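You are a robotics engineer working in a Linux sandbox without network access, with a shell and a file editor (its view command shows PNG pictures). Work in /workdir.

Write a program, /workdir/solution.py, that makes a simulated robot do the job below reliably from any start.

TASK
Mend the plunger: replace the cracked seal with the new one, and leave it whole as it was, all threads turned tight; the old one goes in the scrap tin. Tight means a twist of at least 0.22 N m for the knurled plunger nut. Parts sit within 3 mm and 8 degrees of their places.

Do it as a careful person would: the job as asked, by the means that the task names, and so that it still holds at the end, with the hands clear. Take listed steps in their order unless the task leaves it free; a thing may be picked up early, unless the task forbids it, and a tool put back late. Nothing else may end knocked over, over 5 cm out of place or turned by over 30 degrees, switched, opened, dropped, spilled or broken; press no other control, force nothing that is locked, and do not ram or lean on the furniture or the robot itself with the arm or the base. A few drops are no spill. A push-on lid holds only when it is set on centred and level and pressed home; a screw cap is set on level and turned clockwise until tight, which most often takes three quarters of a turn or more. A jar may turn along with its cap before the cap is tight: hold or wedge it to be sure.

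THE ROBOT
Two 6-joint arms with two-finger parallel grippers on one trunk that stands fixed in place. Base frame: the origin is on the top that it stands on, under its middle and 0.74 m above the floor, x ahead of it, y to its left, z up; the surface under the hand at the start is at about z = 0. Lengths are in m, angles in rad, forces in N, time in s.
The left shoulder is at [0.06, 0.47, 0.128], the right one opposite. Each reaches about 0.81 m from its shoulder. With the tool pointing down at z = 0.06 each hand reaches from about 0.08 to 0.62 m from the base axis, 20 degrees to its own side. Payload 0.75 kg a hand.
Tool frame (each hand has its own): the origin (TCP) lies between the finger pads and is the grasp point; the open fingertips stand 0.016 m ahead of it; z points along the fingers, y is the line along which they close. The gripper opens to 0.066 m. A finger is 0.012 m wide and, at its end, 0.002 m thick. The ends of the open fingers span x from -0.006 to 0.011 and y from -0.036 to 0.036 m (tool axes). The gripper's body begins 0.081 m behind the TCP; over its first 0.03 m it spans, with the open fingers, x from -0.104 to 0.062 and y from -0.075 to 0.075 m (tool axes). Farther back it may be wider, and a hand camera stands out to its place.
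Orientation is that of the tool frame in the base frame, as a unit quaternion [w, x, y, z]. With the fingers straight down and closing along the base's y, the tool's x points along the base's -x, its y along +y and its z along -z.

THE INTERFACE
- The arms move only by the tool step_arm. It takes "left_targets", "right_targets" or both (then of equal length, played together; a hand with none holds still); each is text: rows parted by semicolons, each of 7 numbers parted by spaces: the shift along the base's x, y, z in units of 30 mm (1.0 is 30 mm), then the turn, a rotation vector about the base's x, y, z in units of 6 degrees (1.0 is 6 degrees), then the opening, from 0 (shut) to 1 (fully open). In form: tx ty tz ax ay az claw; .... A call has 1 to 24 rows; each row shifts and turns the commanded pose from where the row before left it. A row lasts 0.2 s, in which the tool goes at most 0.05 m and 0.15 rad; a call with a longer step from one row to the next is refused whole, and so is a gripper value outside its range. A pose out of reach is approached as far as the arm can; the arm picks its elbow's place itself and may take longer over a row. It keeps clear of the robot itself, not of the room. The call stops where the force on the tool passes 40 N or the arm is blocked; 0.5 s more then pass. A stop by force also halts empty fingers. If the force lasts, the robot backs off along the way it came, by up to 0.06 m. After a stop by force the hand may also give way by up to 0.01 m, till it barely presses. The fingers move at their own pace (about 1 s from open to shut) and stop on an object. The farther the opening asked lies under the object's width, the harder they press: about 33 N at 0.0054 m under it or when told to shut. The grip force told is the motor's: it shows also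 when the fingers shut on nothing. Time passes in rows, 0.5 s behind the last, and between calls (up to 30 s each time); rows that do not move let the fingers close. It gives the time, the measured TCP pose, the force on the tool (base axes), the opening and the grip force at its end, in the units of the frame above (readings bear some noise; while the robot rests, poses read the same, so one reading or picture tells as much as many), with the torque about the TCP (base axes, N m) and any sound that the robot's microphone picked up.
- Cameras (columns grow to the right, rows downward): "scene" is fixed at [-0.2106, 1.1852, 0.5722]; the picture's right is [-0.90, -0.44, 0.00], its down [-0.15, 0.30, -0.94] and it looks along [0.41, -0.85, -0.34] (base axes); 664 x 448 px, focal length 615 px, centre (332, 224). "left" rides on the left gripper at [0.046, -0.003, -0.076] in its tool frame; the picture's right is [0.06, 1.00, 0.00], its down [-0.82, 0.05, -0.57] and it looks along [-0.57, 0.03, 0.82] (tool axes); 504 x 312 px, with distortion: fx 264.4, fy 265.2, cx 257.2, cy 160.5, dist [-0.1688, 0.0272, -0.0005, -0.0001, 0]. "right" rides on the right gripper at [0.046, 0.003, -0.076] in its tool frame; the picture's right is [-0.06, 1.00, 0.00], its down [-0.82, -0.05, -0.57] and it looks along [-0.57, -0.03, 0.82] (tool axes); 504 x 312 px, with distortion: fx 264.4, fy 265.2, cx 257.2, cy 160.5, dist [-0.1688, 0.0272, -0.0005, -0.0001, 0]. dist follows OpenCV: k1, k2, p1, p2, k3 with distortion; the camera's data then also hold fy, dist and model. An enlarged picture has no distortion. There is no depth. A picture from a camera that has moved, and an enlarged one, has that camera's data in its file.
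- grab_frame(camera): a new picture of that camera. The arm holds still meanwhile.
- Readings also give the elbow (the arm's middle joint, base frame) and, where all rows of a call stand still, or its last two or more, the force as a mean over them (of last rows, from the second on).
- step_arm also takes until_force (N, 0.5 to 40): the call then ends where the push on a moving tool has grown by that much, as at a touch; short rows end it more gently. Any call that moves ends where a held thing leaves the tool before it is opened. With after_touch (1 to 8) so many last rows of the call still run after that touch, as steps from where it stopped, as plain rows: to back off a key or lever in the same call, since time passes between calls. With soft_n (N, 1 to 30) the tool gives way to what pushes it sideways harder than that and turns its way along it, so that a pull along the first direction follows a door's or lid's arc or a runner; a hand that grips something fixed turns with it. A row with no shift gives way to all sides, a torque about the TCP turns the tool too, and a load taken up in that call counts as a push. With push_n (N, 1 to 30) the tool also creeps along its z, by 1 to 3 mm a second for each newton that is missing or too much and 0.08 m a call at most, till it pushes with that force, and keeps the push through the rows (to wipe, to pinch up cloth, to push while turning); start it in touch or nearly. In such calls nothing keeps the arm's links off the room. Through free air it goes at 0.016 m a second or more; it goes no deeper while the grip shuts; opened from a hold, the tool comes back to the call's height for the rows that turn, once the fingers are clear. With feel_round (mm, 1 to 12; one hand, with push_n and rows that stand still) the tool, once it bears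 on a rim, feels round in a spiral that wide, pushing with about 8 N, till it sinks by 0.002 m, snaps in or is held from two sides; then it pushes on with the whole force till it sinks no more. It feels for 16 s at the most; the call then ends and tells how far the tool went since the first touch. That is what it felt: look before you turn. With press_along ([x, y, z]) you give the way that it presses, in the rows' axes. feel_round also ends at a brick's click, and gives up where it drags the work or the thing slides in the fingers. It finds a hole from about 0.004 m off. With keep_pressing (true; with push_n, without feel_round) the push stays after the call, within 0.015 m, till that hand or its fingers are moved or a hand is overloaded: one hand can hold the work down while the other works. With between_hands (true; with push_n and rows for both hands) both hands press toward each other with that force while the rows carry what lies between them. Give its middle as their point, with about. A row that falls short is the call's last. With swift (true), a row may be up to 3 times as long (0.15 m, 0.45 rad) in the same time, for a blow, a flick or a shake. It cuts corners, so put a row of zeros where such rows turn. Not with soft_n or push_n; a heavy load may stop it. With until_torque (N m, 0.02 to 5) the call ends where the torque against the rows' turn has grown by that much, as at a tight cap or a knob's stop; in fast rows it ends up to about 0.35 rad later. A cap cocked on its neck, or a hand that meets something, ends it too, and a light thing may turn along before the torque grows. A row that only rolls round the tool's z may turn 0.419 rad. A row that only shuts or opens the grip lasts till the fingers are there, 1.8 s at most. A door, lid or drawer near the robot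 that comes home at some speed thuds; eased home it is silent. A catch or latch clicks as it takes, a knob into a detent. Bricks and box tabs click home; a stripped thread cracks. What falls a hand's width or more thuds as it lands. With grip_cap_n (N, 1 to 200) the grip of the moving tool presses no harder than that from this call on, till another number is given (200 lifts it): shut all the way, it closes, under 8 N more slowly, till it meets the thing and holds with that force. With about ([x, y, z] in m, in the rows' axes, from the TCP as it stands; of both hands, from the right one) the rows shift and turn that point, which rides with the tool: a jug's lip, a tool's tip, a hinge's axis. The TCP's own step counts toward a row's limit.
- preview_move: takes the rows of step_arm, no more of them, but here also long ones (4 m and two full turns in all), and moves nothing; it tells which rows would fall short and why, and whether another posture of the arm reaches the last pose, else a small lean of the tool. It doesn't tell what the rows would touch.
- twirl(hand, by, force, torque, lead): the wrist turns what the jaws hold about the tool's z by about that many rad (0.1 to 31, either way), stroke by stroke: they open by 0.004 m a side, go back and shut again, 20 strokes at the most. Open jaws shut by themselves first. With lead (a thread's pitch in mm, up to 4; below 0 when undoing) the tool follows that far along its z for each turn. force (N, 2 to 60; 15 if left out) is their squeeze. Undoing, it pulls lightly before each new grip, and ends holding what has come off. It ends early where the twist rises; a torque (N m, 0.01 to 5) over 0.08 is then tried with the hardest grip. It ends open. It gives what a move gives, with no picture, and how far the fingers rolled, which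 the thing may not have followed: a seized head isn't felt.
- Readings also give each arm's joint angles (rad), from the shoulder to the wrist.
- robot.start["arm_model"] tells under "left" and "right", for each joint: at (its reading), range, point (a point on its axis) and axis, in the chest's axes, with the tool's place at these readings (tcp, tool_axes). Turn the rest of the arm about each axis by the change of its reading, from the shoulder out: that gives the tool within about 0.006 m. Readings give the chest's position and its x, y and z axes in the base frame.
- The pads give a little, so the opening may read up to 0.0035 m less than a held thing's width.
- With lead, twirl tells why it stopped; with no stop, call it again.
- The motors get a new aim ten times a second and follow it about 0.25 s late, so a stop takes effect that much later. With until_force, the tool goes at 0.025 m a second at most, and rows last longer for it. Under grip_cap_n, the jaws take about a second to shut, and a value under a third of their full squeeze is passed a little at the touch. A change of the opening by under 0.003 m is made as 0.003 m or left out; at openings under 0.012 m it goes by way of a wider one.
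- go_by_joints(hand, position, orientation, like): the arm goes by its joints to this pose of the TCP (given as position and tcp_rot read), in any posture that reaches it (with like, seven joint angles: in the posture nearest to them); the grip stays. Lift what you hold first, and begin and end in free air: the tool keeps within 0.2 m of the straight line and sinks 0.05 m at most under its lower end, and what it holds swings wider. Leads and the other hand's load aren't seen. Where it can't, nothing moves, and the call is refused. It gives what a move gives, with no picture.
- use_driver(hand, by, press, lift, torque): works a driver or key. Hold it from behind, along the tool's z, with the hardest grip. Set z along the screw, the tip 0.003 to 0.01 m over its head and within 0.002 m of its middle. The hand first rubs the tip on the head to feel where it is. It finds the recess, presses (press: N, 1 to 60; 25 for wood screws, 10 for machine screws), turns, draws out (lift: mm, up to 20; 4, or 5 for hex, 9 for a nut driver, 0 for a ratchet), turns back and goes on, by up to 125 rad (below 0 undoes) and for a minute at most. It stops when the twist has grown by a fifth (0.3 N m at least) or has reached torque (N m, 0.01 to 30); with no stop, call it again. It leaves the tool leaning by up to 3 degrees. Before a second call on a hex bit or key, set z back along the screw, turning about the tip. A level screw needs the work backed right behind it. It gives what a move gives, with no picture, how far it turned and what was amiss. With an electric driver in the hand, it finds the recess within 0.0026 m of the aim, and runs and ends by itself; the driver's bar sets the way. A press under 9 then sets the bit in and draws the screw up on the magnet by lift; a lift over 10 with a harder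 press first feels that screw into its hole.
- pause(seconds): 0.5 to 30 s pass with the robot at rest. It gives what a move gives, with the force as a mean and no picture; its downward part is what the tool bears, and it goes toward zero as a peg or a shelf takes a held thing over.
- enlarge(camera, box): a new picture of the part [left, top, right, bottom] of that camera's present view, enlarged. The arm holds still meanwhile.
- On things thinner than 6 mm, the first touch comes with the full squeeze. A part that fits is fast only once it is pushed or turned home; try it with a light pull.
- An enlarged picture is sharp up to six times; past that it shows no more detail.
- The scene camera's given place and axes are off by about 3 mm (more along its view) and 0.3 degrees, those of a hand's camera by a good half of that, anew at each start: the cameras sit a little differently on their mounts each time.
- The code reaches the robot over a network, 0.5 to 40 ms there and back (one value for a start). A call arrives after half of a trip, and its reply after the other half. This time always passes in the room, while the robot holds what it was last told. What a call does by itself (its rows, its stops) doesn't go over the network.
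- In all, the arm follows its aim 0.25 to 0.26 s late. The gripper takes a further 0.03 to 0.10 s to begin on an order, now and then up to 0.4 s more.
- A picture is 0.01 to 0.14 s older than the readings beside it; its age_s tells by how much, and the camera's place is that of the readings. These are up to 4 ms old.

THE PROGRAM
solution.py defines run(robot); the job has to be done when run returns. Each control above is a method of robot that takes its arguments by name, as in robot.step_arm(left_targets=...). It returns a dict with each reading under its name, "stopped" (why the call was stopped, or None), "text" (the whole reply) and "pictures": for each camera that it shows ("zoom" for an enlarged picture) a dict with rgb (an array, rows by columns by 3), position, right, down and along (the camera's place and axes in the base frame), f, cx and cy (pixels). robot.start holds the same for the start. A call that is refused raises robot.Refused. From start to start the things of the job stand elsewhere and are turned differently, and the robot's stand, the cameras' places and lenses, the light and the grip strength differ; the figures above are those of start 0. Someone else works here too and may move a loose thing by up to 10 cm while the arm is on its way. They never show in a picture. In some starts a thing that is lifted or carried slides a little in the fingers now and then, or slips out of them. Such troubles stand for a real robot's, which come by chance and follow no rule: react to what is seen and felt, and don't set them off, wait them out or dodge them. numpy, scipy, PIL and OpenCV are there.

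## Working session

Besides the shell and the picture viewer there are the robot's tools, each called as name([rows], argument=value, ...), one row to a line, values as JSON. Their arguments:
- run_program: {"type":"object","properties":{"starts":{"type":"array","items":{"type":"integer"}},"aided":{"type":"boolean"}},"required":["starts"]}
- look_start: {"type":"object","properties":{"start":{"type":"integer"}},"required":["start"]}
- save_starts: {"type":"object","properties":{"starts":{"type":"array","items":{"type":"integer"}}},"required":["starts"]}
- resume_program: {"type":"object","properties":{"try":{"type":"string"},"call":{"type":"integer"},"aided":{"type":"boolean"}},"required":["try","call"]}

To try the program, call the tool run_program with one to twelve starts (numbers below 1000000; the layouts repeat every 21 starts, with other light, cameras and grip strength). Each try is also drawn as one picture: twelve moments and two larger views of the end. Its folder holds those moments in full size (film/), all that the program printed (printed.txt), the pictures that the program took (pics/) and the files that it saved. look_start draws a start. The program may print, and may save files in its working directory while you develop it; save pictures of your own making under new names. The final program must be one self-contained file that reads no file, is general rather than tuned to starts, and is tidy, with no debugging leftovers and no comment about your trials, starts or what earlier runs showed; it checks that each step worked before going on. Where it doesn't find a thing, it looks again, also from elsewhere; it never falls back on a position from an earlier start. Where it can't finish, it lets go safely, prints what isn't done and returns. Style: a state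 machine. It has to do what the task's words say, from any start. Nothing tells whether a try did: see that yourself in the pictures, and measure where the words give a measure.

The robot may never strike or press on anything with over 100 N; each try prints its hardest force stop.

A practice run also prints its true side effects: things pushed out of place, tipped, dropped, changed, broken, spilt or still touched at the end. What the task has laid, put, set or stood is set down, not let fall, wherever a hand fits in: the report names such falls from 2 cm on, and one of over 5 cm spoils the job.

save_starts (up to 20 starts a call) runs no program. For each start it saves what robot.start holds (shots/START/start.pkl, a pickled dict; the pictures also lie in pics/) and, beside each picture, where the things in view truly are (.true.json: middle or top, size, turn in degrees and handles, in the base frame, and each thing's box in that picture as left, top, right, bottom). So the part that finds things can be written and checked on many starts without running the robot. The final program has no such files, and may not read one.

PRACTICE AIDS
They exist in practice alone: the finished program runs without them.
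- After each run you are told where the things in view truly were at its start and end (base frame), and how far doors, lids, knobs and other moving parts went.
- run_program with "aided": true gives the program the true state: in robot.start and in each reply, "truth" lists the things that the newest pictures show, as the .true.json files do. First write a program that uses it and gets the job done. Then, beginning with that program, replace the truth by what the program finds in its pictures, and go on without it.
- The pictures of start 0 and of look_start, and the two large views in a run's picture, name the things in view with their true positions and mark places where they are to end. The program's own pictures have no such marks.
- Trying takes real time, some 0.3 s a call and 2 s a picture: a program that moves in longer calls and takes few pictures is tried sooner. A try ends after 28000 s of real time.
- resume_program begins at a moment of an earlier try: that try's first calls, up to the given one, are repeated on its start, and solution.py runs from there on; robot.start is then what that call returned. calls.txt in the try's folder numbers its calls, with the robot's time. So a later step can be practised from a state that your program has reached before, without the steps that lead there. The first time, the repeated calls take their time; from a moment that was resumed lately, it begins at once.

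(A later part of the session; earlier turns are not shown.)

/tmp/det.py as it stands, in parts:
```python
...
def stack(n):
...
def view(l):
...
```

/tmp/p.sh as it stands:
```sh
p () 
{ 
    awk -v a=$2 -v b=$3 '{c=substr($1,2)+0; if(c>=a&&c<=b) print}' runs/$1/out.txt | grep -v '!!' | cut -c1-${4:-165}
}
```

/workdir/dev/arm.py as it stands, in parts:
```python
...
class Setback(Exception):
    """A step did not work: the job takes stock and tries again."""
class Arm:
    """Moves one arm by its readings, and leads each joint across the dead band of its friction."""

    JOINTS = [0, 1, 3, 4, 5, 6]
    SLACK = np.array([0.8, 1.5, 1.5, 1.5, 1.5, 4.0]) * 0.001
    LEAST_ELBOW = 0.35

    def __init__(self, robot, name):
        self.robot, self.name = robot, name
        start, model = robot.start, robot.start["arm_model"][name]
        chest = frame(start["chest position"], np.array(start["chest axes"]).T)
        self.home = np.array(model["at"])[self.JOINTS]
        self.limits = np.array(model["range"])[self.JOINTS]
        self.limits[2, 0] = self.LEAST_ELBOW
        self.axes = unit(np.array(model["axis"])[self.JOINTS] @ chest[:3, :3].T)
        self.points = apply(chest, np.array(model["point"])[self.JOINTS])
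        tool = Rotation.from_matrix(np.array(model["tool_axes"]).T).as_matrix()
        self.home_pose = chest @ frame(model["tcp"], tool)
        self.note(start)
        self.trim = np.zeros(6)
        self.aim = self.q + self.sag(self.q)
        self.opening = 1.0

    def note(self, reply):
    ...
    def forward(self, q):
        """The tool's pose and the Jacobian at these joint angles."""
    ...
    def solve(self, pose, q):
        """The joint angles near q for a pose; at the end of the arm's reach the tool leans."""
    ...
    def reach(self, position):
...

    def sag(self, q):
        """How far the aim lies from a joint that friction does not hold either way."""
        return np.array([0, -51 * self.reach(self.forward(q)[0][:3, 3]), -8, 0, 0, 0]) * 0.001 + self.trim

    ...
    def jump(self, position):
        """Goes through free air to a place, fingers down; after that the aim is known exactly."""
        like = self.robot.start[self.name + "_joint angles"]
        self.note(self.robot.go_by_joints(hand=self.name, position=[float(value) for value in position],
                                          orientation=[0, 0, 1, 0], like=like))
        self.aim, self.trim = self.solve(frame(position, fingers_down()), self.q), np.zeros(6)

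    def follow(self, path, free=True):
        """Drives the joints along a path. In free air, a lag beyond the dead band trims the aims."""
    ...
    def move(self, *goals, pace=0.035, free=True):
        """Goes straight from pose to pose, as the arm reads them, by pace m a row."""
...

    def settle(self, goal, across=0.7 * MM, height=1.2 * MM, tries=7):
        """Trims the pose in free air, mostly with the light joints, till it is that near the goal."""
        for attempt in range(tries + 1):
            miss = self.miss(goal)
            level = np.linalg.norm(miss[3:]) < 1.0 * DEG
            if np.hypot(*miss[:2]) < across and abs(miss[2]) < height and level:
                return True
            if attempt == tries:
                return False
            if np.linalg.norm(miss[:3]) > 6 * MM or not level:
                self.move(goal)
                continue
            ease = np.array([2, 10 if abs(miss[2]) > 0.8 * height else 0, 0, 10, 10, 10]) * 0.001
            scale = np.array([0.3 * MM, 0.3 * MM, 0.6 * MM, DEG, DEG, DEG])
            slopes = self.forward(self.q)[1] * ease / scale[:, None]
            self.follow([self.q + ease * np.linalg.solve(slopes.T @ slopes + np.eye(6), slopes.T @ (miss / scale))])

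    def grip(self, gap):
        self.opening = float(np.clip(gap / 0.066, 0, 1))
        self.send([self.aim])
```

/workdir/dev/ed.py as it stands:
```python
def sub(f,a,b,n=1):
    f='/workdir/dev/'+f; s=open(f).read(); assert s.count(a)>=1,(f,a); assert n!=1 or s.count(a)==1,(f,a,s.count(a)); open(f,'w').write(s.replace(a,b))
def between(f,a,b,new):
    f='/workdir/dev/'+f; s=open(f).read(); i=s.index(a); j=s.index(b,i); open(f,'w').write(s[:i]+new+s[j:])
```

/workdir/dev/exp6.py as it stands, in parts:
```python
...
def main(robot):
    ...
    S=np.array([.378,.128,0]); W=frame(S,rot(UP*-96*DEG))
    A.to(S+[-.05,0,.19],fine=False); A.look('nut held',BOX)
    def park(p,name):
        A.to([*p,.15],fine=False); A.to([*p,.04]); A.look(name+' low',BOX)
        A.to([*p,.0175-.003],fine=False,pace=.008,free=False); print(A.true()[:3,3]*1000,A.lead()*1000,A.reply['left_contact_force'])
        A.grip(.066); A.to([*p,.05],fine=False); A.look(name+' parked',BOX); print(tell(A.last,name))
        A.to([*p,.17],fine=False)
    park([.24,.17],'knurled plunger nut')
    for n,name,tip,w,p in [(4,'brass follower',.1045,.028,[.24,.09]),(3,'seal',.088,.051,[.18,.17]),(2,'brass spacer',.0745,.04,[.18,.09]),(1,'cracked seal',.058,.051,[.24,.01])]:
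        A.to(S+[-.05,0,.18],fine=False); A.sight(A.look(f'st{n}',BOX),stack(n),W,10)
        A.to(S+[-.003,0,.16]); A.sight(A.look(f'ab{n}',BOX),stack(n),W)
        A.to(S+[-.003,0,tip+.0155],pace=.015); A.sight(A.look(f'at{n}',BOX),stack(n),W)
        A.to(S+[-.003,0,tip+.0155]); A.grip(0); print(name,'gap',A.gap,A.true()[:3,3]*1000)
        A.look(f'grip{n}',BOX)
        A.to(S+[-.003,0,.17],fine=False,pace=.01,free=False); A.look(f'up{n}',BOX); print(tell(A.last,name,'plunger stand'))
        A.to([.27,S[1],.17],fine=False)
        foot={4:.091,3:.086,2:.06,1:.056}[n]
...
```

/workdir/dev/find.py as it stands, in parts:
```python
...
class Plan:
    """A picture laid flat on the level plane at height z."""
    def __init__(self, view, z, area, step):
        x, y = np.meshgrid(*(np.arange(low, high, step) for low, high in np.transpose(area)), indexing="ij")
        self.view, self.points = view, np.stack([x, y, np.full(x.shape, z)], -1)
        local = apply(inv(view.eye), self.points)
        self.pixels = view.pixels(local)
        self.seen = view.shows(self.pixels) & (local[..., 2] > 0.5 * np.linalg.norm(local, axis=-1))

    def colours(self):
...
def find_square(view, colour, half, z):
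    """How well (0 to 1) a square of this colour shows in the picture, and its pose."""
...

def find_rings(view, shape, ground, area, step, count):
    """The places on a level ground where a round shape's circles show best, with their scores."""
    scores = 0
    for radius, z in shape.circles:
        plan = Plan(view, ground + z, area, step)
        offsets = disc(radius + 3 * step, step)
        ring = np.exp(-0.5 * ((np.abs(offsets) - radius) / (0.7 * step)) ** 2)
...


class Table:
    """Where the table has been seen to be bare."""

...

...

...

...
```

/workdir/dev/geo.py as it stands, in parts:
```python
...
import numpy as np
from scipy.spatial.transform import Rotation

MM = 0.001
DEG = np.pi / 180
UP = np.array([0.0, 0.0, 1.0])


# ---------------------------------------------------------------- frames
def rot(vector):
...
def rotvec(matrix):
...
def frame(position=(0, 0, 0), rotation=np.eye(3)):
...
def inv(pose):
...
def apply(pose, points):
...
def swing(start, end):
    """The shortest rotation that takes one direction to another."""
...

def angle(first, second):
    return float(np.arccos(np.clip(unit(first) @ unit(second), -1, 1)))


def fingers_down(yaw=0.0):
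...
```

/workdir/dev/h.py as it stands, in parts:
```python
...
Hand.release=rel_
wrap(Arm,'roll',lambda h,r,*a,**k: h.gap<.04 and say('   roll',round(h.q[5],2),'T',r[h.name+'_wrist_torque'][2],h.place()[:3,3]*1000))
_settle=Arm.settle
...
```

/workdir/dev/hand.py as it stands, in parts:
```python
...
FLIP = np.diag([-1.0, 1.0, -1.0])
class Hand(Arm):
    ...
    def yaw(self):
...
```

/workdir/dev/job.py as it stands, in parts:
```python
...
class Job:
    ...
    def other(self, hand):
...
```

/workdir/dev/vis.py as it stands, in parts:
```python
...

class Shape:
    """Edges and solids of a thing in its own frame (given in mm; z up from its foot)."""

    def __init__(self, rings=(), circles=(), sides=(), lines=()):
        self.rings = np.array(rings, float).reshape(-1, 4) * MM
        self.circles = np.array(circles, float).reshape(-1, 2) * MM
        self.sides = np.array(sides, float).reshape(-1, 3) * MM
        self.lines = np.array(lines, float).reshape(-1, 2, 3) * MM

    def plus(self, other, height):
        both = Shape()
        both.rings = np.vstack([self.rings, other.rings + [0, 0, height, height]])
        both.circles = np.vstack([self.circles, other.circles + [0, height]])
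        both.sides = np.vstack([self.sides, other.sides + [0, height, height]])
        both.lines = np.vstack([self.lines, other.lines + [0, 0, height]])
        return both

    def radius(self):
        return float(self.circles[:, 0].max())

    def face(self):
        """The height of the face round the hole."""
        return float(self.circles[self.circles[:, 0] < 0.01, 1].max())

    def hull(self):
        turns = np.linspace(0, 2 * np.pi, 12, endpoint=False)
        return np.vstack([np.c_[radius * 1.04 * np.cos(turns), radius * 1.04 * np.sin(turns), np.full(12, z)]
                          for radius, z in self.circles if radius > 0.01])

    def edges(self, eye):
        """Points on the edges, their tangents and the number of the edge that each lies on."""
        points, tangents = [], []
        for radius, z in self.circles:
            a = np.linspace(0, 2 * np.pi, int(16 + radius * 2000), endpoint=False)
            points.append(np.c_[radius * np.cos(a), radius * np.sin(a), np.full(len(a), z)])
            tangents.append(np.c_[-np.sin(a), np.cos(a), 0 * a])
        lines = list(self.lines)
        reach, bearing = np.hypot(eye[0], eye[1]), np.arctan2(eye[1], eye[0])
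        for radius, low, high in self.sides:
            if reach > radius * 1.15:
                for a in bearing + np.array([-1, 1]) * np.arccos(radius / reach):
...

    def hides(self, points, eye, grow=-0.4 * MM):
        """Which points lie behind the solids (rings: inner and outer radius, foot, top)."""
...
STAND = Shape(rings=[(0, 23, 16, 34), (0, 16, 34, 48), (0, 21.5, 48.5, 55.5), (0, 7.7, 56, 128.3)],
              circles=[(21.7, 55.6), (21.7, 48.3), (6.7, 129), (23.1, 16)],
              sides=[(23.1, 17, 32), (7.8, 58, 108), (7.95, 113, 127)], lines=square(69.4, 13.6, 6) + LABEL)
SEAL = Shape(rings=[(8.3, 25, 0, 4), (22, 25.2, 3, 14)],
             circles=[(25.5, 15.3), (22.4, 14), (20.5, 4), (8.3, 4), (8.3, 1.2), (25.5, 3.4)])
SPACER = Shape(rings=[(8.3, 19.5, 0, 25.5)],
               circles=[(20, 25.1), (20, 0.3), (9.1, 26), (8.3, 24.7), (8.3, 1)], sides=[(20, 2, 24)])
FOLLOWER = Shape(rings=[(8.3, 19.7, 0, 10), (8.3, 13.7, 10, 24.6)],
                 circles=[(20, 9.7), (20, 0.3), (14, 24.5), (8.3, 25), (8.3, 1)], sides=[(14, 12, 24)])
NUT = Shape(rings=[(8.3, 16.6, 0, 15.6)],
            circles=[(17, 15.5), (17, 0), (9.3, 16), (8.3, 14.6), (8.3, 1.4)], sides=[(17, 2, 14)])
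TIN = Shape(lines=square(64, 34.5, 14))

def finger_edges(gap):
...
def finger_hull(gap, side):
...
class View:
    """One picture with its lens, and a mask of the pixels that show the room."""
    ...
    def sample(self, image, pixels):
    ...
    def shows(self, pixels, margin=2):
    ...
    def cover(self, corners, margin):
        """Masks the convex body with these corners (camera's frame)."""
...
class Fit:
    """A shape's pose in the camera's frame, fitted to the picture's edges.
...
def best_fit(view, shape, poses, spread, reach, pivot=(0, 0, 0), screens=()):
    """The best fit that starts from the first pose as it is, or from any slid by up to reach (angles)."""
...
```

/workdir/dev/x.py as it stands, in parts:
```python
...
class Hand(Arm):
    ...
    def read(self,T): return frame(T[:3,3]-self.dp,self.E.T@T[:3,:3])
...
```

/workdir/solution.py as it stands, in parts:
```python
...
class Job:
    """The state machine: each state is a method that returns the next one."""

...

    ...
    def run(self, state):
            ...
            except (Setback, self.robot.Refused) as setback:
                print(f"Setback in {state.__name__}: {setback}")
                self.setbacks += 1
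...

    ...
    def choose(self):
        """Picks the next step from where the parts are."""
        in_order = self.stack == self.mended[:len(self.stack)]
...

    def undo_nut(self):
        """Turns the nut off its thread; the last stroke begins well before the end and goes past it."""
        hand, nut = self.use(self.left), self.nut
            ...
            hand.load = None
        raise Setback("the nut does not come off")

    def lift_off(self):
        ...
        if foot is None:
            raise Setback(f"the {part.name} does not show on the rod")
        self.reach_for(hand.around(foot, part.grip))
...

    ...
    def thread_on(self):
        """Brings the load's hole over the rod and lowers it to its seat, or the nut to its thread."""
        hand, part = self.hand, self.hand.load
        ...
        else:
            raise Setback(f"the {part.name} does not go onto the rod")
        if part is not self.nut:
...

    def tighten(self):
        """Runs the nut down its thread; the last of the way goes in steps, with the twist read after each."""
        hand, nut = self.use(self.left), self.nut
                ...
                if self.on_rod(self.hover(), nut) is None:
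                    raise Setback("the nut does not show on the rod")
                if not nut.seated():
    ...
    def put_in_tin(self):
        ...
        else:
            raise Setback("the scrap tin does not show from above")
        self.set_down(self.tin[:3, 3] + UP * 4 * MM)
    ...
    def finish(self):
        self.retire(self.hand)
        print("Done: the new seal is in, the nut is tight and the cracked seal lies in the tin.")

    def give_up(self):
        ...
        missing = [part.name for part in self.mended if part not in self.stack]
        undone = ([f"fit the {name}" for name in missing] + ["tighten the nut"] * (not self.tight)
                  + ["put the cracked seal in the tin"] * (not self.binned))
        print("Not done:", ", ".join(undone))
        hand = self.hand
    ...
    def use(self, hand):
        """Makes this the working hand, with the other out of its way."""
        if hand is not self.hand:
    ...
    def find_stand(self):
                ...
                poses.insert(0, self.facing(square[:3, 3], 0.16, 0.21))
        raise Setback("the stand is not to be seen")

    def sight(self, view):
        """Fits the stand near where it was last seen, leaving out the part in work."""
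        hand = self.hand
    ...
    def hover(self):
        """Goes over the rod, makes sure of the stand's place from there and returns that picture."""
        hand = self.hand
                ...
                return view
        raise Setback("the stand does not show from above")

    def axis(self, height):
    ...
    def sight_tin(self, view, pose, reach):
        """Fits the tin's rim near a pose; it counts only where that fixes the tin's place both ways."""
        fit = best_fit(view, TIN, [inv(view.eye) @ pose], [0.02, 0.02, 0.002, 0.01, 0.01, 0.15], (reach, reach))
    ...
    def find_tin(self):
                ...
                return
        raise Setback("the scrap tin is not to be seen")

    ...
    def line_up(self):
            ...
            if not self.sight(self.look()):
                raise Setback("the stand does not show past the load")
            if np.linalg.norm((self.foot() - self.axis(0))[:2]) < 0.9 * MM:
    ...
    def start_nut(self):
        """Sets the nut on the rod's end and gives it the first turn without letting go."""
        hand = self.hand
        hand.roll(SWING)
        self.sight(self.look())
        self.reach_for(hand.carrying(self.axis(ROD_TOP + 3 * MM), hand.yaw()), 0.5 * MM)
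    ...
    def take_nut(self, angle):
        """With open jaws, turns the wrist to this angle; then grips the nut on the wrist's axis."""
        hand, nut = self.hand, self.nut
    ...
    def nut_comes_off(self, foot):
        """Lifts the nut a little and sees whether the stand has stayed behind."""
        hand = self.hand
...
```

```bash
cd /workdir; mkdir -p dev/v1 && cp dev/{geo,vis,find,arm,hand,job,h}.py dev/v1/ && cd dev && python3 - <<'E'
from ed import *
# ---------------- geo
sub('geo.py','UP = np.array([0.0, 0.0, 1.0])\n','UP = np.array([0.0, 0.0, 1.0])\nFLIP = np.diag([-1.0, 1.0, -1.0])\n')
s=open('geo.py').read(); i=s.index('def angle(first'); s=s[:i]+'''def apart(first, second):
    """The distance and the angle between two poses."""
    return np.linalg.norm((first - second)[:3, 3]), np.linalg.norm(rotvec(first[:3, :3] @ second[:3, :3].T))


def wrap(angle):
    return (angle + np.pi) % (2 * np.pi) - np.pi


def turned(yaw, tilt=0.0):
    """A rotation that tips the z axis back by tilt, as seen by one who faces along yaw."""
    return rot(UP * yaw) @ rot([0, -tilt, 0])


def tilt_of(rotation, yaw):
    x, _, z = rotation[:3, 2] @ turned(yaw)
    return float(np.arctan2(-x, z))


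def attitude(yaw=0.0, lean=0.0):
    """The tool's rotation with the camera facing along yaw, and the fingers down or leaning that way."""
    return turned(yaw, lean) @ FLIP
'''
open('geo.py','w').write(s)
# ---------------- vis
between('vis.py','class Shape:','    def edges(self, eye):','''class Shape:
    """Edges and solids of a thing in its own frame (given in mm; z up from its foot).

    A mirrored shape looks the same upside down; on its side it lies at the tilt given as lying.
    """

    def __init__(self, rings=(), circles=(), sides=(), lines=(), mirrored=False, lying=90 * DEG):
        self.rings = np.array(rings, float).reshape(-1, 4) * MM
        self.circles = np.array(circles, float).reshape(-1, 2) * MM
        self.sides = np.array(sides, float).reshape(-1, 3) * MM
        self.lines = np.array(lines, float).reshape(-1, 2, 3) * MM
        self.mirrored, self.lying = mirrored, lying

    def plus(self, other, height):
        both = Shape()
        both.rings = np.vstack([self.rings, other.rings + [0, 0, height, height]])
        both.circles = np.vstack([self.circles, other.circles + [0, height]])
        both.sides = np.vstack([self.sides, other.sides + [0, height, height]])
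        both.lines = np.vstack([self.lines, other.lines + [0, 0, height]])
        return both

    def radius(self):
        return float(self.circles[:, 0].max())

    def height(self):
        return float(self.circles[:, 1].max())

    def hull(self):
        turns = np.linspace(0, 2 * np.pi, 12, endpoint=False)
        return np.vstack([np.c_[radius * 1.02 * np.cos(turns), radius * 1.02 * np.sin(turns), np.full(12, z)]
                          for radius, z in self.circles])

    def spot(self, pose):
        """The point of the ground under the middle of the shape when it lies at this pose."""
        return np.r_[apply(pose, UP * self.height() / 2)[:2], apply(pose, self.hull())[:, 2].min()]

    def resting(self, spot, rotation):
        return frame(spot - self.spot(frame(rotation=rotation)), rotation)

    def inverted(self, pose):
        return pose @ frame(UP * self.height(), FLIP)

    def attitudes(self):
        """The rotations in which the shape can come to rest, as far as they look different."""
        yaws = np.arange(0, 180 if self.mirrored else 360, 15) * DEG
        return [np.eye(3)] + [FLIP] * (not self.mirrored) + [turned(yaw, self.lying) for yaw in yaws]

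''')
between('vis.py','SEAL = Shape(','TIN = ','''SEAL = Shape(rings=[(8.3, 25, 0, 4), (22, 25.2, 3, 14)],
             circles=[(25.5, 15.3), (22.4, 14), (20.5, 4), (8.3, 4), (8.3, 1.2), (25.5, 3.4), (22, 0)])
SPACER = Shape(rings=[(8.3, 19.5, 0.4, 25.6)], sides=[(20, 2, 24)], mirrored=True,
               circles=[(20, 25.2), (20, 0.6), (9.1, 26), (9.1, 0), (8.3, 24.8), (8.3, 1.2)])
FOLLOWER = Shape(rings=[(8.3, 19.7, 0, 10), (8.3, 13.7, 10, 24.6)], sides=[(14, 12, 24), (20, 1, 9)],
                 circles=[(20, 9.7), (20, 0.3), (14, 24.5), (8.3, 25), (8.3, 1)], lying=112 * DEG)
NUT = Shape(rings=[(8.3, 16.4, 0.4, 15.6)], sides=[(16.8, 2, 14)], mirrored=True,
            circles=[(16.8, 15.5), (16.8, 0.4), (9.3, 16), (9.3, 0), (8.3, 14.6), (8.3, 1.4)])
''')
# ---------------- find
sub('find.py','''        self.seen = view.shows(self.pixels) & (local[..., 2] > 0.5 * np.linalg.norm(local, axis=-1))
''','''        distance = np.linalg.norm(local, axis=-1)
        self.seen = view.shows(self.pixels) & (local[..., 2] > 0.5 * distance) & (view.eye[2, 3] - z > 0.2 * distance)
''')
between('find.py','def find_rings(','class Table:','''def find_shape(view, shape, rotations, spot, reach):
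    """For each rotation: how well the shape's edges show at rest within reach of a spot, and its pose there."""
    step, half, level, eye = 1.25 * MM, 44, spot[2] + 0.012, view.eye[:3, 3]
    span = (int(reach / step) + half) * step
    plan = Plan(view, level, [spot[:2] - span, spot[:2] + span + step / 2], step)
    grain = plan.grain()
    grain = cv2.GaussianBlur(np.dstack([grain.real, grain.imag]).astype(np.float32), (0, 0), 0.7)
    if np.abs(grain).max() < 0.25:
        return []

    def cast(points):
        flat = eye + (points - eye) * ((level - eye[2]) / (points[:, 2] - eye[2]))[:, None] - spot
        return (flat[:, 0] + 1j * flat[:, 1]) / step

    found = []
    for rotation in rotations:
        pose = shape.resting(spot, rotation)
        own_eye = apply(inv(pose), eye)
        points, tangents, _ = shape.edges(own_eye)
        keep = ~shape.hides(points, own_eye)
        cells = cast(apply(pose, points[keep]))
        across = np.exp(2j * np.angle(1j * (cast(apply(pose, (points + tangents * 1e-4)[keep])) - cells)))
        at = np.clip(np.rint([cells.real, cells.imag]).astype(int) + half, 0, 2 * half)
        kernel = np.zeros((2 * half + 1, 2 * half + 1, 2), np.float32)
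        np.add.at(kernel, tuple(at), np.c_[across.real, across.imag] / len(cells))
        scores = cv2.matchTemplate(grain, kernel, cv2.TM_CCORR)
        row, column = np.unravel_index(scores.argmax(), scores.shape)
        shift = (plan.points[row + half, column + half] - spot) * [1, 1, 0]
        found.append((float(scores[row, column]), frame(shift) @ pose))
    return sorted(found, key=lambda match: -match[0])


def fit_shape(view, shape, spot):
    """The best fit of a shape that lies near a spot, whichever way up."""
    matches = [match for more in (0, -7 * MM, 7 * MM)
               for match in find_shape(view, shape, shape.attitudes(), spot + UP * more, 0.012)]
    matches.sort(key=lambda match: -match[0])
    flat = [match for match in matches if abs(match[1][2, 2]) > 0.9]
    fits = [Fit(view, shape, inv(view.eye) @ pose, [4 * MM] * 3 + [0.1, 0.1, 1e-5], 0.018 * view.focal[0],
                UP * shape.height() / 2) for _, pose in matches[:4] + flat[:4]]
    return max(fits, key=lambda fit: fit.count * (fit.support - 0.55), default=None)


''')
s=open('find.py').read()
s+='''

class Clutter:
    """The known things on the table, as upright blocks with rounded corners."""

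    def __init__(self):
        self.blocks = []

    def add(self, pose, top, radius, half=(0, 0)):
        self.blocks.append((inv(pose)[:2], top, radius, np.array(half)))

    def heights(self, points, margin):
        """How high the things stand within a margin of each point."""
        heights = np.zeros(points.shape[:-1])
        for back, top, radius, half in self.blocks:
            out = np.maximum(np.abs(points @ back[:, :3].T + back[:, 3]) - half, 0)
            heights = np.maximum(heights, top * (np.hypot(out[..., 0], out[..., 1]) < radius + margin))
        return heights

    def depths(self, poses, points, margin, floor=0.0):
        """For each pose, how far it would have to rise for these points to clear everything."""
        placed = np.array([apply(pose, points) for pose in poses])
        return (np.maximum(self.heights(placed, margin), floor) - placed[..., 2]).max(-1)
'''
open('find.py','w').write(s)
# ---------------- arm
sub('arm.py','    LEAST_ELBOW = 0.35\n','    LEAST_ELBOW, LEAST_WRIST = 0.62, 0.35\n')
sub('arm.py','        self.limits[2, 0] = self.LEAST_ELBOW\n','        self.limits[[2, 4], 0] = self.LEAST_ELBOW, self.LEAST_WRIST\n')
sub('arm.py','''    def sag(self, q):''','''    def bearing(self, position):
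        way = np.asarray(position)[:2] - self.points[0, :2]
        return float(np.arctan2(way[1], way[0]))

    def joints(self, pose):
        """The joint angles for a pose in the arm's usual posture."""
        bearing = self.bearing(pose[:3, 3])
        first = self.home[0] + self.axes[0, 2] * (bearing - self.bearing(self.home_pose[:3, 3]))
        roll = wrap(np.arctan2(-pose[0, 1], pose[1, 1]) - bearing)
        return self.solve(pose, np.array([first, 0.4, 1.3, 0, 1.3, roll]))

    def manages(self, pose):
        if self.reach(pose[:3, 3]) > 0.7:
            return False
        q = self.joints(pose)
        distance, angle = apart(self.forward(q)[0], pose)
        return distance < MM and angle < DEG and q[4] > self.LEAST_WRIST + 0.2 and abs(q[5]) < 2.75

    def sag(self, q):''')
sub('arm.py','frame(position, fingers_down())','frame(position, attitude())')
between('arm.py','    def settle(','    def grip(','''    def settle(self, goal, across, height=1.2 * MM):
        """Trims the pose, mostly with the light joints, till it is that near the goal or will come no nearer."""
        trim = self.trim
        for _ in range(7):
            miss = self.miss(goal)
            level = np.linalg.norm(miss[3:]) < 1.0 * DEG
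            if np.hypot(*miss[:2]) < across and abs(miss[2]) < height and level:
                return
            if np.linalg.norm(miss[:3]) > 6 * MM or not level:
                self.move(goal)
            else:
                ease = np.array([2, 10 if abs(miss[2]) > 0.8 * height else 0, 0, 10, 10, 10]) * 0.001
                scale = np.array([0.3 * MM, 0.3 * MM, 0.6 * MM, DEG, DEG, DEG])
                slopes = self.forward(self.q)[1] * ease / scale[:, None]
                step = np.linalg.solve(slopes.T @ slopes + np.eye(6), slopes.T @ (miss / scale))
                self.follow([self.q + ease * step])
            self.trim = np.clip(self.trim, trim - 0.01, trim + 0.01)

''')
E
python3 - <<'E'
import pickle,numpy as np
s=pickle.load(open('/workdir/runs/013_start13/start.pkl','rb'))
for h in ('left','right'): print(s['arm_model'][h]['axis'], s['arm_model'][h]['at'], s['arm_model'][h]['tcp'])
E
p(){ awk -v a=$2 -v b=$3 '{c=substr($1,2)+0; if(c>=a&&c<=b) print}' /workdir/runs/$1/out.txt | grep -v '!!' | cut -c1-${4:-165}; }; grep -h settle /workdir/runs/013_start{0,2,5}/out.txt | awk '{print $(NF-1),$NF}' | sort | uniq -c
```

```text
[[0.0, 0.0, -1.0], [0.7724, 0.6351, 0.0], [0.0, 0.0, 0.0], [0.7724, 0.6351, 0.0], [-0.6146, 0.7475, -0.2518], [0.7724, 0.6351, -0.0001], [0.0082, -0.0099, 0.9999]] [0.88261, 0.20787, 0.0, 1.10828, 0.0, 1.83818, 0.88087] [0.3192, 0.1549, 0.1571]
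[[0.0, 0.0, 1.0], [-0.8631, 0.5051, 0.0], [0.0, 0.0, 0.0], [-0.8631, 0.5051, 0.0], [0.4707, 0.8043, 0.3626], [-0.863, 0.5051, -0.0001], [-0.0058, -0.0101, -0.9999]] [1.04126, 0.20804, 0.0, 0.9917, -0.00017, 1.95355, 1.03847] [0.2609, -0.1269, 0.1903]
     16 False 7
      9 True 0
     20 True 1
     16 True 2
     17 True 3
      8 True 4
      7 True 5
      8 True 6
      2 True 7
```

```bash
cd /workdir; grep -h settle runs/013_start{0,1,2,5,6,8}/out.txt | grep False | cut -c1-110 | head -40; . /tmp/p.sh; p 013_start0 0 130 150
```

```text
[61 77s]    settle [-1.3  1.8  2.2] -> [ 0.7 -0.8 -0.3] False 7
[113 137s]    settle [0.1 1.4 2.1] -> [-1.3 -0.3 -0.9] False 7
[196 228s]    settle [-1.6 -0.8  2.3] -> [-1.2  1.  -0.8] False 7
[204 233s]    settle [-1.8  1.  -0.5] -> [ 0.6 -0.4 -0.3] False 7
[257 280s]    settle [-1.8 -0.1 -0.5] -> [-0.4 -1.  -0.6] False 7
[296 311s]    settle [-2.2  0.2 -0.5] -> [-0.4  0.8  0.3] False 7
[304 316s]    settle [0.2 0.8 0.3] -> [-0.  -0.4  1.2] False 7
[18 20s]    settle [-1.8  2.   2.2] -> [-0.6 -2.5  2.2] False 7
[158 201s]    settle [-1.2  0.6  1.7] -> [-0.5  0.5 -0.1] False 7
[391 449s]    settle [-0.6  0.6 -2.8] -> [ 0.4 -0.2  1.6] False 7
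[63 90s]    settle [-0.4  1.1 -0.1] -> [-2.2  2.   0.7] False 7
[239 280s]    settle [-1.5  1.1  0.8] -> [ 0.7 -0.2  1.3] False 7
[263 303s]    settle [-2.5  1.9  0.8] -> [-0.9  0.1  1.9] False 7
[288 326s]    settle [-0.2  2.  -2.2] -> [ 0.4 -0.7  3.2] False 7
[272 313s]    settle [  2.    6.1 -10.6] -> [ 5.6  5.2 -1.5] False 7
[285 324s]    settle [-2.4  0.7 -1.5] -> [ 0.4 -0.9 -0.6] False 7
[354 384s]    settle [-1.1  1.7  1.7] -> [ 1.2 -0.9 -0.8] False 7
[398 423s]    settle [-1.1 -0.  -2.7] -> [-1.3  0.6 -1.4] False 7
[417 438s]    settle [-3.9  4.1  0.8] -> [ 0.8 -1.3  0.5] False 7
[191 227s]    settle [-2.5  0.9  1. ] -> [ 0.2 -1.  -2.1] False 7
[199 232s]    settle [-0.6 -1.  -1.9] -> [-0.2  0.1 -1.7] False 7
[290 311s]    settle [-3.5  2.   0.1] -> [ 0.6 -0.6  0.9] False 7
[59 76s]    settle [-0.6  0.2  1.5] -> [-0.4  0.3  1.3] False 7
[171 202s]    settle [-1.9  0.8  1.5] -> [-0.  -0.8 -0.5] False 7
[259 282s]    settle [-0.2  0.8 -3.5] -> [-0.5  0.9 -1.7] False 7
[291 309s]    settle [-0.8  0.4  1.5] -> [-0.6  1.1 -1.3] False 7
[306 318s]    settle [-2.7  1.5 -1.7] -> [0.  0.8 0.8] False 7
[0 0s] SURVEY None
[3 4s]    find_stand left [398.7 107.5] s0.81/772 [2.1 1.1 0.1] 0.5  stand[397, 114, 65]
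[5 6s]    seek new seal [328.  453.5   5. ] seal[325, 449, 17] seal[397, 114, 94] d seal[397, 114, 64]
[5 6s] UNDO_NUT None
[7 9s]    sight True s0.81/385 [397.4 111. ] rise 0.8 [2.3 1.2 0.1]  stand[397, 114, 65]
[10 13s]    sight True s0.84/470 [397.1 110.5] rise -0.7 [2.3 1.1 0.1]  stand[397, 114, 65]
[10 13s]    on_rod nut [  0.1  -0.  114.8] s0.89/149
[12 15s]    settle [1.6 1.9 6.3] -> [-0.2  0.4  0.6] True 1
[13 16s]    take nut [-0.  0. 13.] 0.0325 32.4
[14 19s]    roll 2.79 T 0.01 [397.2 110.2 129.6]
[17 24s]    sight True s0.85/402 [397.2 110.3] rise -0.6 [2.2 1.2 0.1]  stand[397, 114, 65]
[17 24s]    on_rod nut [  0.1   0.  116.7] s0.89/149
[23 28s]    settle [-0.3 -0.9  0.7] -> [-0.1 -0.2 -0.7] True 6
[24 29s]    take nut [ 1.1  0.  14.2] 0.033 32.4
[25 33s]    roll 2.79 T 0.0 [396.8 111.2 131.7]
[28 37s]    sight True s0.84/410 [396.9 110.3] rise -0.3 [2.3 1.2 0.1]  stand[397, 114, 65]
[28 37s]    on_rod nut [  0.1  -0.  118.5] s0.91/149
[32 40s]    settle [ 0.7 -0.6  2. ] -> [-0.  -0.1  0.5] True 4
[33 41s]    take nut [ 0.2  0.  13.2] 0.033 32.9
[34 45s]    roll 2.79 T -0.01 [397.  110.7 133.6]
[37 49s]    sight True s0.85/409 [396.9 110.2] rise -0.5 [2.3 1.2 0.1]  stand[397, 114, 65]
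[37 49s]    on_rod nut [  0.1  -0.  120.3] s0.89/149
[37 49s]    settle [-0.4  0.3 -1.1] -> [-0.4  0.3 -1.1] True 0
[38 50s]    take nut [ 0.   0.  14.6] 0.0323 33.3
[39 54s]    roll 2.79 T -0.02 [397.  110.9 136.3]
[42 58s]    sight True s0.86/401 [396.8 110.1] rise -0.4 [2.3 1.1 0.1]  stand[397, 114, 65]
[42 58s]    on_rod nut [  0.  -0. 122.] s0.91/149
[49 63s]    settle [-0.4  1.4 -1.8] -> [-0.4  0.5  0.8] True 7
[50 64s]    take nut [-1.   0.  12.5] 0.033 33.1
[51 67s]    roll 2.79 T -0.03 [397.1 109.5 135.7]
[54 72s]    sight True s0.85/419 [397.  110.1] rise -0.5 [2.3 1.2 0.1]  stand[397, 114, 65]
[54 72s]    on_rod nut [  0.   -0.  123.7] s0.91/148
[61 77s]    settle [-1.3  1.8  2.2] -> [ 0.7 -0.8 -0.3] False 7
[62 78s]    take nut [ 1.7  0.  13.7] 0.033 33.1
[63 81s]    roll 2.79 T -0.05 [396.7 111.8 138.8]
[66 86s]    sight True s0.86/400 [397.2 110.4] rise -0.3 [2.2 1.1 0.1]  stand[397, 114, 65]
[66 86s]    on_rod nut [  0.   -0.  125.5] s0.92/149
[68 87s]    settle [ 1.  -1.7  3.2] -> [0.8 0.2 1.1] True 2
[69 88s]    take nut [-0.5  0.  14.1] 0.0323 33.0
[70 91s]    roll 1.59 T -0.03 [396.6 110.4 140.8]
[73 95s]    sight True s0.85/403 [397.  110.3] rise -0.1 [2.2 1.3 0.1]  stand[397, 114, 65]
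[73 95s]    on_rod nut [  0.1  -0.1 127.1] s0.91/148
[75 96s]    settle [ 0.7  2.1 -0.8] -> [-0.  -0.7 -0.3] True 2
[76 98s]    take nut [ 1.   0.  13.6] 0.0328 33.2
[77 101s]    roll 2.79 T -0.05 [397.  111.5 140.8]
[79 102s]    hold [ 0.6  0.3 13.9] [-2.4  0.1] s0.95/128 gap 0.0328
[79 102s]    sight True s0.87/425 [397.  110.3] rise -0.0 [2.2 1.2 0.1] foot [ -0.7   1.5 137.8]  stand[397, 114, 65] er nut[396, 115, 146]
[81 104s]    roll 0.83 T 0.01 [395.6 113.2 161.5]
[81 104s] PUT_ASIDE nut
[81 104s]    spot [224. 160.   0.] 50
[83 107s]    hold [ 0.4  0.2 14.1] [-1.9  0.1] s0.97/128 gap 0.0328
[84 109s]    release nut [224.  159.8   3.1] lead [ -7.1  34.2   7.8   4.2 -21.5 -10. ]
[87 111s]    confirm nut True [225.8 160.2  -3. ] s0.80/164 er nut[224, 163, 8]
[87 111s] LIFT_OFF nut
[90 114s]    sight True s0.90/406 [397.6 111. ] rise -0.2 [2.3 0.9 0.1]  stand[397, 114, 65]
[90 114s]    on_rod follower [-0.4 -0.1 91.6] s0.91/104
[94 118s]    settle [-0.8  1.2  1.3] -> [ 0.3  0.3 -0.5] True 3
[95 119s]    take follower [ 2.5 -0.  30.6] 0.0272 32.9
[96 120s] PUT_ASIDE follower
[96 120s]    spot [252.  96.   0.] 50
[98 123s]    hold [ 2.4  0.1 31.9] [0.  0.3] s0.95/125 gap 0.0272
[99 125s]    release follower [253.6  96.1   0.4] lead [ -0.4  26.6   7.3   1.9 -11.    0.9]
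[102 126s]    confirm follower True [253.8  96.5   1.1] s0.91/174 llower[255, 100, 13]
[102 126s] LIFT_OFF follower
[105 130s]    sight True s0.87/239 [397.8 111.5] rise 0.7 [2.2 1.1 0.1]  stand[397, 114, 65]
[105 130s]    on_rod upper seal [-0.6 -0.1 87.5] s0.89/211
[113 137s]    settle [0.1 1.4 2.1] -> [-1.3 -0.3 -0.9] False 7
[114 138s]    take upper seal [ 3.  0. 20.] 0.0495 33.1
[115 140s] PUT_ASIDE upper seal
[115 140s]    spot [184. 104.   0.] 50
[117 142s]    hold [ 3.6  0.2 20.6] [-0.3  0.1] s0.86/231 gap 0.0495
[118 144s]    release upper seal [180.4 101.9   1. ] lead [ -9.5  25.8   8.7  -3.  -14.6  -6.4]
[121 146s]    confirm upper seal True [180.8 102.4   1.8] s0.94/262 seal[325, 449, 17] seal[182, 106, 8] d seal[397, 114, 64]
[121 146s] LIFT_OFF upper seal
[124 150s]    sight True s0.83/344 [398.5 111.6] rise 0.9 [2.  1.  0.1]  stand[397, 114, 65]
[124 150s]    on_rod spacer [-0.9 -0.1 62.3] s0.95/101
[127 153s]    settle [-3.   3.   3.4] -> [ 0.7 -0.2 -0.2] True 2
[128 155s]    take spacer [ 1.2  0.  30.8] 0.0398 33.0
[129 157s] PUT_ASIDE spacer
[129 157s]    spot [164. 188.   0.] 51
```

```bash
cd /workdir/dev && python3 - <<'E'
from ed import *
between('arm.py','        bearing = self.bearing(pose[:3, 3])\n','    def manages','''        bearing, sense = self.bearing(pose[:3, 3]), self.axes[0, 2]
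        roll = wrap(bearing - np.arctan2(-pose[0, 1], pose[1, 1]))
        return self.solve(pose, np.array([sense * bearing, 0.4, 1.3, 0, 1.3, sense * roll]))

''')
E
cat > hand.py <<'E'


# ---------------------------------------------------------------- one hand

TIP = 15.5 * MM
PAD = np.array([2.5, 0, 10.5]) * MM


def tool_points(gap):
    """Points on the fingers, their tips first, and some millimetres outside the gripper's body and the wrist."""
    points = [(3.75 + across * (5.25 + 0.18 * back), side * (gap / 2 / MM + out * min(2.5 + 0.52 * back, 42)),
               TIP / MM - back) for back in (0, 8, 16, 26, 38, 52, 66, 80)
              for across in (-1, 0, 1) for out in (0, 0.5, 1) for side in (-1, 1)]
    points += [(x, y, z) for x in np.linspace(-110, 68, 13) for y in np.linspace(-81, 81, 12) for z in (-75, -111)]
    points += [(x, y, z) for x in (-45, 0, 45) for y in (-45, 0, 45) for z in range(-140, -270, -40)]
    return np.array(points) * MM


def around(point, rotation, pad=PAD):
    """The tool's pose with its pads either side of a point."""
    return frame(point - rotation @ pad, rotation)


class Hand(Arm):
    """An arm with its camera, its load, and what pictures have shown of the errors in its readings."""

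    ZOOM = [100, 0, 410, 192]

    def __init__(self, robot, name, rest):
        super().__init__(robot, name)
        view = View(robot.start["pictures"][name])
        self.rest = np.array(rest)
        self.given = inv(view.pose) @ self.pose
        self.mount = Fit(view, finger_edges(self.gap), self.given, [3 * MM] * 3 + [0.002] * 3, 12).pose
        self.offsets, self.rise = np.zeros(6), 0.0
        self.stand = self.load = self.hold = None
        self.hold_seen = True

    def place(self):
        """The tool's true pose."""
        return frame(self.pose[:3, 3] + UP * self.rise, self.forward(self.q + self.offsets)[0][:3, :3])

    def yaw(self):
        place = self.place()
        return float(np.arctan2(-place[0, 1], place[1, 1]))

    def reading(self, pose):
        """What the arm reads when its tool truly has this pose."""
        position = pose[:3, 3] - UP * self.rise
        q = self.joints(frame(position, pose[:3, :3]))
        error = self.forward(q + self.offsets)[0][:3, :3] @ self.forward(q)[0][:3, :3].T
        return frame(position, error.T @ pose[:3, :3])

    def learn(self, view, seen):
        """The stand is upright on the table: seeing it gives the tool's true tilt and height."""
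        tool, stand = self.place(), view.eye @ seen
        level = swing(stand[:3, 2], UP)
        offset = level @ (stand[:3, 3] - tool[:3, 3])
        self.offsets[3:] += np.linalg.solve(self.forward(self.q + self.offsets)[1][3:, 3:], rotvec(level))
        self.rise = -offset[2] - self.pose[2, 3]
        self.stand = frame((tool[:3, 3] + offset) * [1, 1, 0], level @ stand[:3, :3])
        view.eye = self.place() @ inv(self.mount)

    def look(self, close=True):
        """A new picture, with the fingers masked; so is the load, once its pose in them is measured."""
        if close:
            view = View(self.robot.enlarge(camera=self.name, box=self.ZOOM)["pictures"]["zoom"])
        else:
            view = View(self.robot.grab_frame(camera=self.name)["pictures"][self.name])
        self.pose = frame((view.pose @ self.given)[:3, 3], self.pose[:3, :3])
        view.eye = self.place() @ inv(self.mount)
        for side in (-1, 1):
            view.cover(apply(self.mount, finger_hull(self.gap, side)), 0.008 * view.focal[0])
        if self.load:
            self.inspect(view)
            view.cover(apply(self.mount @ self.hold, self.load.shape.hull()), 0.012 * view.focal[0])
        return view

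    def inspect(self, view):
        """Measures how the load sits in the fingers."""
        if not self.holds():
            raise Setback(f"the {self.load.name} is no longer in the fingers")
        pinch = UP * apply(inv(self.hold), PAD)[2]
        pinched = apply(self.hold, pinch) * [1, 0, 1]
        spread = [3 * MM, 0.7 * MM, 3 * MM, 0.012, 0.06, 1e-5]
        for turns, least in (([0, -8, 8, -17, 17, -28, 28], 0.6), ([-40, 40, -55, 55, -70, 70, -90, 90], 0.7)):
            poses = [self.mount @ frame(pinched + deeper * UP, FLIP @ turned(0, self.pitch() + turn * DEG))
                     @ frame(-pinch) for turn in turns for deeper in (0, -4 * MM, 4 * MM)]
            fit = best_fit(view, self.load.shape, poses, spread, (0.005, 0.12), pinch)
            self.hold_seen = fit.support > least
            if self.hold_seen:
                self.hold = inv(self.mount) @ fit.pose
                return

    def pitch(self):
        """The load's tilt when the fingers point straight down."""
        return tilt_of(FLIP @ self.hold[:3, :3], 0)

    def holds(self):
        return self.gap > 0.015

    def take(self, part):
        """Shuts the fingers on a part."""
        self.grip(0)
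        if all(abs(self.gap + 1.5 * MM - width) > 4 * MM for _, width in (part.neck, part.waist)):
            raise Setback(f"the fingers missed the {part.name}")
        self.load, self.hold = part, inv(self.place()) @ part.pose
        self.hold = frame(self.hold[:3, 3] * [1, 0, 1], FLIP @ turned(0, self.pitch()))
        self.hold_seen = True

    def release(self):
        self.load = None
        self.grip(self.gap + 11 * MM)

    def carrying(self, pose):
        """The tool's pose when the load has this one."""
        return pose @ inv(self.hold)

    def go(self, pose, **options):
        self.move(self.reading(pose), **options)

    def lift(self, height, **options):
        """Goes straight up or down till the tool's origin is at this height."""
        pose = self.pose.copy()
        pose[2, 3] = height - self.rise
        self.move(pose, **options)

    def points_of_tool(self):
        load = [apply(self.hold, self.load.shape.hull())] if self.load else []
        return np.vstack([tool_points(self.gap)] + load)

    def travel(self, goal, clutter):
        """Goes up, across by the joints as high as the things on the way call for, and down."""
        goal = self.reading(goal)
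        if np.linalg.norm((goal - self.pose)[:2, 3]) < 0.012 and apart(goal, self.pose)[1] < 0.2:
            return self.move(goal)
        change = self.joints(goal) - self.q
        count = int(max(np.linalg.norm((goal - self.pose)[:2, 3]) / 0.033, np.abs(change).max() / 0.14)) + 2
        way = self.q + np.outer(np.linspace(0, 1, count), change)
        stops = np.array([self.forward(q)[0] for q in way])
        places = [frame(stop[:3, 3] + UP * self.rise, self.forward(q + self.offsets)[0][:3, :3])
                  for stop, q in zip(stops, way)]
        heights = stops[:, 2, 3] + clutter.depths(places, self.points_of_tool(), 0.02, 0.035) + 0.014
        heights = np.maximum(maximum_filter1d(heights, 3), stops[:, 2, 3])
        stops[:, 2, 3] = np.minimum(np.maximum.accumulate(heights), np.maximum.accumulate(heights[::-1])[::-1])
        self.move(*stops, goal)

    def face_ahead(self):
        """Unwinds the wrist till the camera looks away from the shoulder."""
        self.roll(0)
E
sed -i 's/^from scipy.spatial.transform import Rotation/from scipy.ndimage import maximum_filter1d\nfrom scipy.spatial.transform import Rotation/' geo.py
cat > job.py <<'E'


# ---------------------------------------------------------------- the job

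ROD_TOP = 0.129
NUT_FREE = 0.1276
PITCH = 2 * MM
SWING = 2.8
BEARS, STRAINS, TIGHT = 0.16, 0.24, 0.47
LEANS = np.array([-32, -24, -16, -8, 0, 8, 16, 24, 32, 42, 52]) * DEG
BACK_OFF = frame(UP * -0.042)


class Part:
    """A ring of the plunger, with sizes given in mm; its seat is its foot's height on the rod.

    Upright it is held by its neck, otherwise by its waist: each a height over its foot, and the width there.
    """

    def __init__(self, name, shape, colour, seat, neck, waist=None, either_way=False):
        self.name, self.shape, self.colour, self.either_way = name, shape, colour, either_way
        self.seat = self.height = seat * MM
        self.neck, self.waist = np.array(neck) * MM, np.array(waist or neck) * MM
        self.pose, self.lost, self.tried = np.eye(4), False, []

    def seated(self):
        return abs(self.height - self.seat) < 3.5 * MM

    def spot(self):
        return self.shape.spot(self.pose)

    def flat(self):
        return abs(self.pose[2, 2]) > np.cos(12 * DEG)

    def ready(self):
        return self.flat() and (self.pose[2, 2] > 0 or self.either_way)

    def askew(self, tilt):
        """How far a tilt is from one in which the part can be used."""
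        return wrap(2 * tilt) / 2 if self.either_way else wrap(tilt)

    def righting(self, pitch):
        """The tool's lean that takes the part as far toward upright as it goes near the table."""
        return float(np.clip(-self.askew(pitch), LEANS[0], LEANS[-1]))

    def grasp(self):
        return self.neck if self.pose[2, 2] > 0.7 else self.waist

    def gripping(self, rotation):
        """The tool's pose round the part, with the fingertips off the ground."""
        pose = around(apply(self.pose, UP * self.grasp()[0]), rotation)
        tips = apply(pose, [(-1.5 * MM, 0, TIP), (9 * MM, 0, TIP)])[:, 2].min()
        return frame(UP * max(0, self.spot()[2] + 4 * MM - tips)) @ pose

    def lose(self, position):
        self.pose, self.lost, self.tried = frame(position * [1, 1, 0]), True, []


class Job:
    """The state machine: each state is a method that returns the next one."""

    MOST_SETBACKS, MOST_STATES = 14, 170

    def __init__(self, robot):
        self.robot = robot
        self.left = self.hand = Hand(robot, "left", (0.22, 0.36, 0.24))
        self.right = Hand(robot, "right", (0.2, -0.32, 0.26))
        self.old = Part("cracked seal", SEAL, "grey", 56, (9, 51), either_way=True)
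        self.new = Part("new seal", SEAL, "orange", 56, (12, 51), (9, 51))
        self.nut = Part("nut", NUT, "grey", 115, (8, 34))
        kept = [Part("spacer", SPACER, "brass", 60, (20, 40), (13, 40)), Part("upper seal", SEAL, "orange", 86, (9, 51)),
                Part("follower", FOLLOWER, "brass", 90, (19.5, 28), (5, 40)), self.nut]
        self.stack, self.mended = [self.old] + kept, [self.new] + kept
        self.new.lose(np.array([0.35, 0.38, 0]))
        self.table = Table()
        self.part = self.tin = None
        self.tight = self.binned = False

    def run(self, state):
        setbacks = 0
        for count in itertools.count():
            if state is None:
                return
            if setbacks > self.MOST_SETBACKS or count > self.MOST_STATES:
                state = self.give_up
            try:
                state = state()
            except (Setback, self.robot.Refused) as setback:
                print(f"Setback in {state.__name__}: {setback}")
                setbacks += 1
                state = None if state == self.give_up else self.recover

    # ------------------------------------------------------------ states

    def survey(self):
        self.right.jump(self.right.rest)
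        self.left.jump((0.14, 0.1, 0.24))
        self.find_stand()
        return self.choose

    def choose(self):
        """Picks the next step from where the parts are."""
        in_order = self.stack == self.mended[:len(self.stack)]
        in_order = in_order and all(part.seated() or part is self.nut for part in self.stack)
        wanted = (self.mended[len(self.stack):] + [self.old])[0] if in_order else None
        if self.hand.load:
            if self.hand.load is not wanted or self.hand is not self.worker(wanted) or not self.sits_well():
                return self.put_aside
            return self.put_in_tin if wanted is self.old else self.thread_on
        for part in self.loose():
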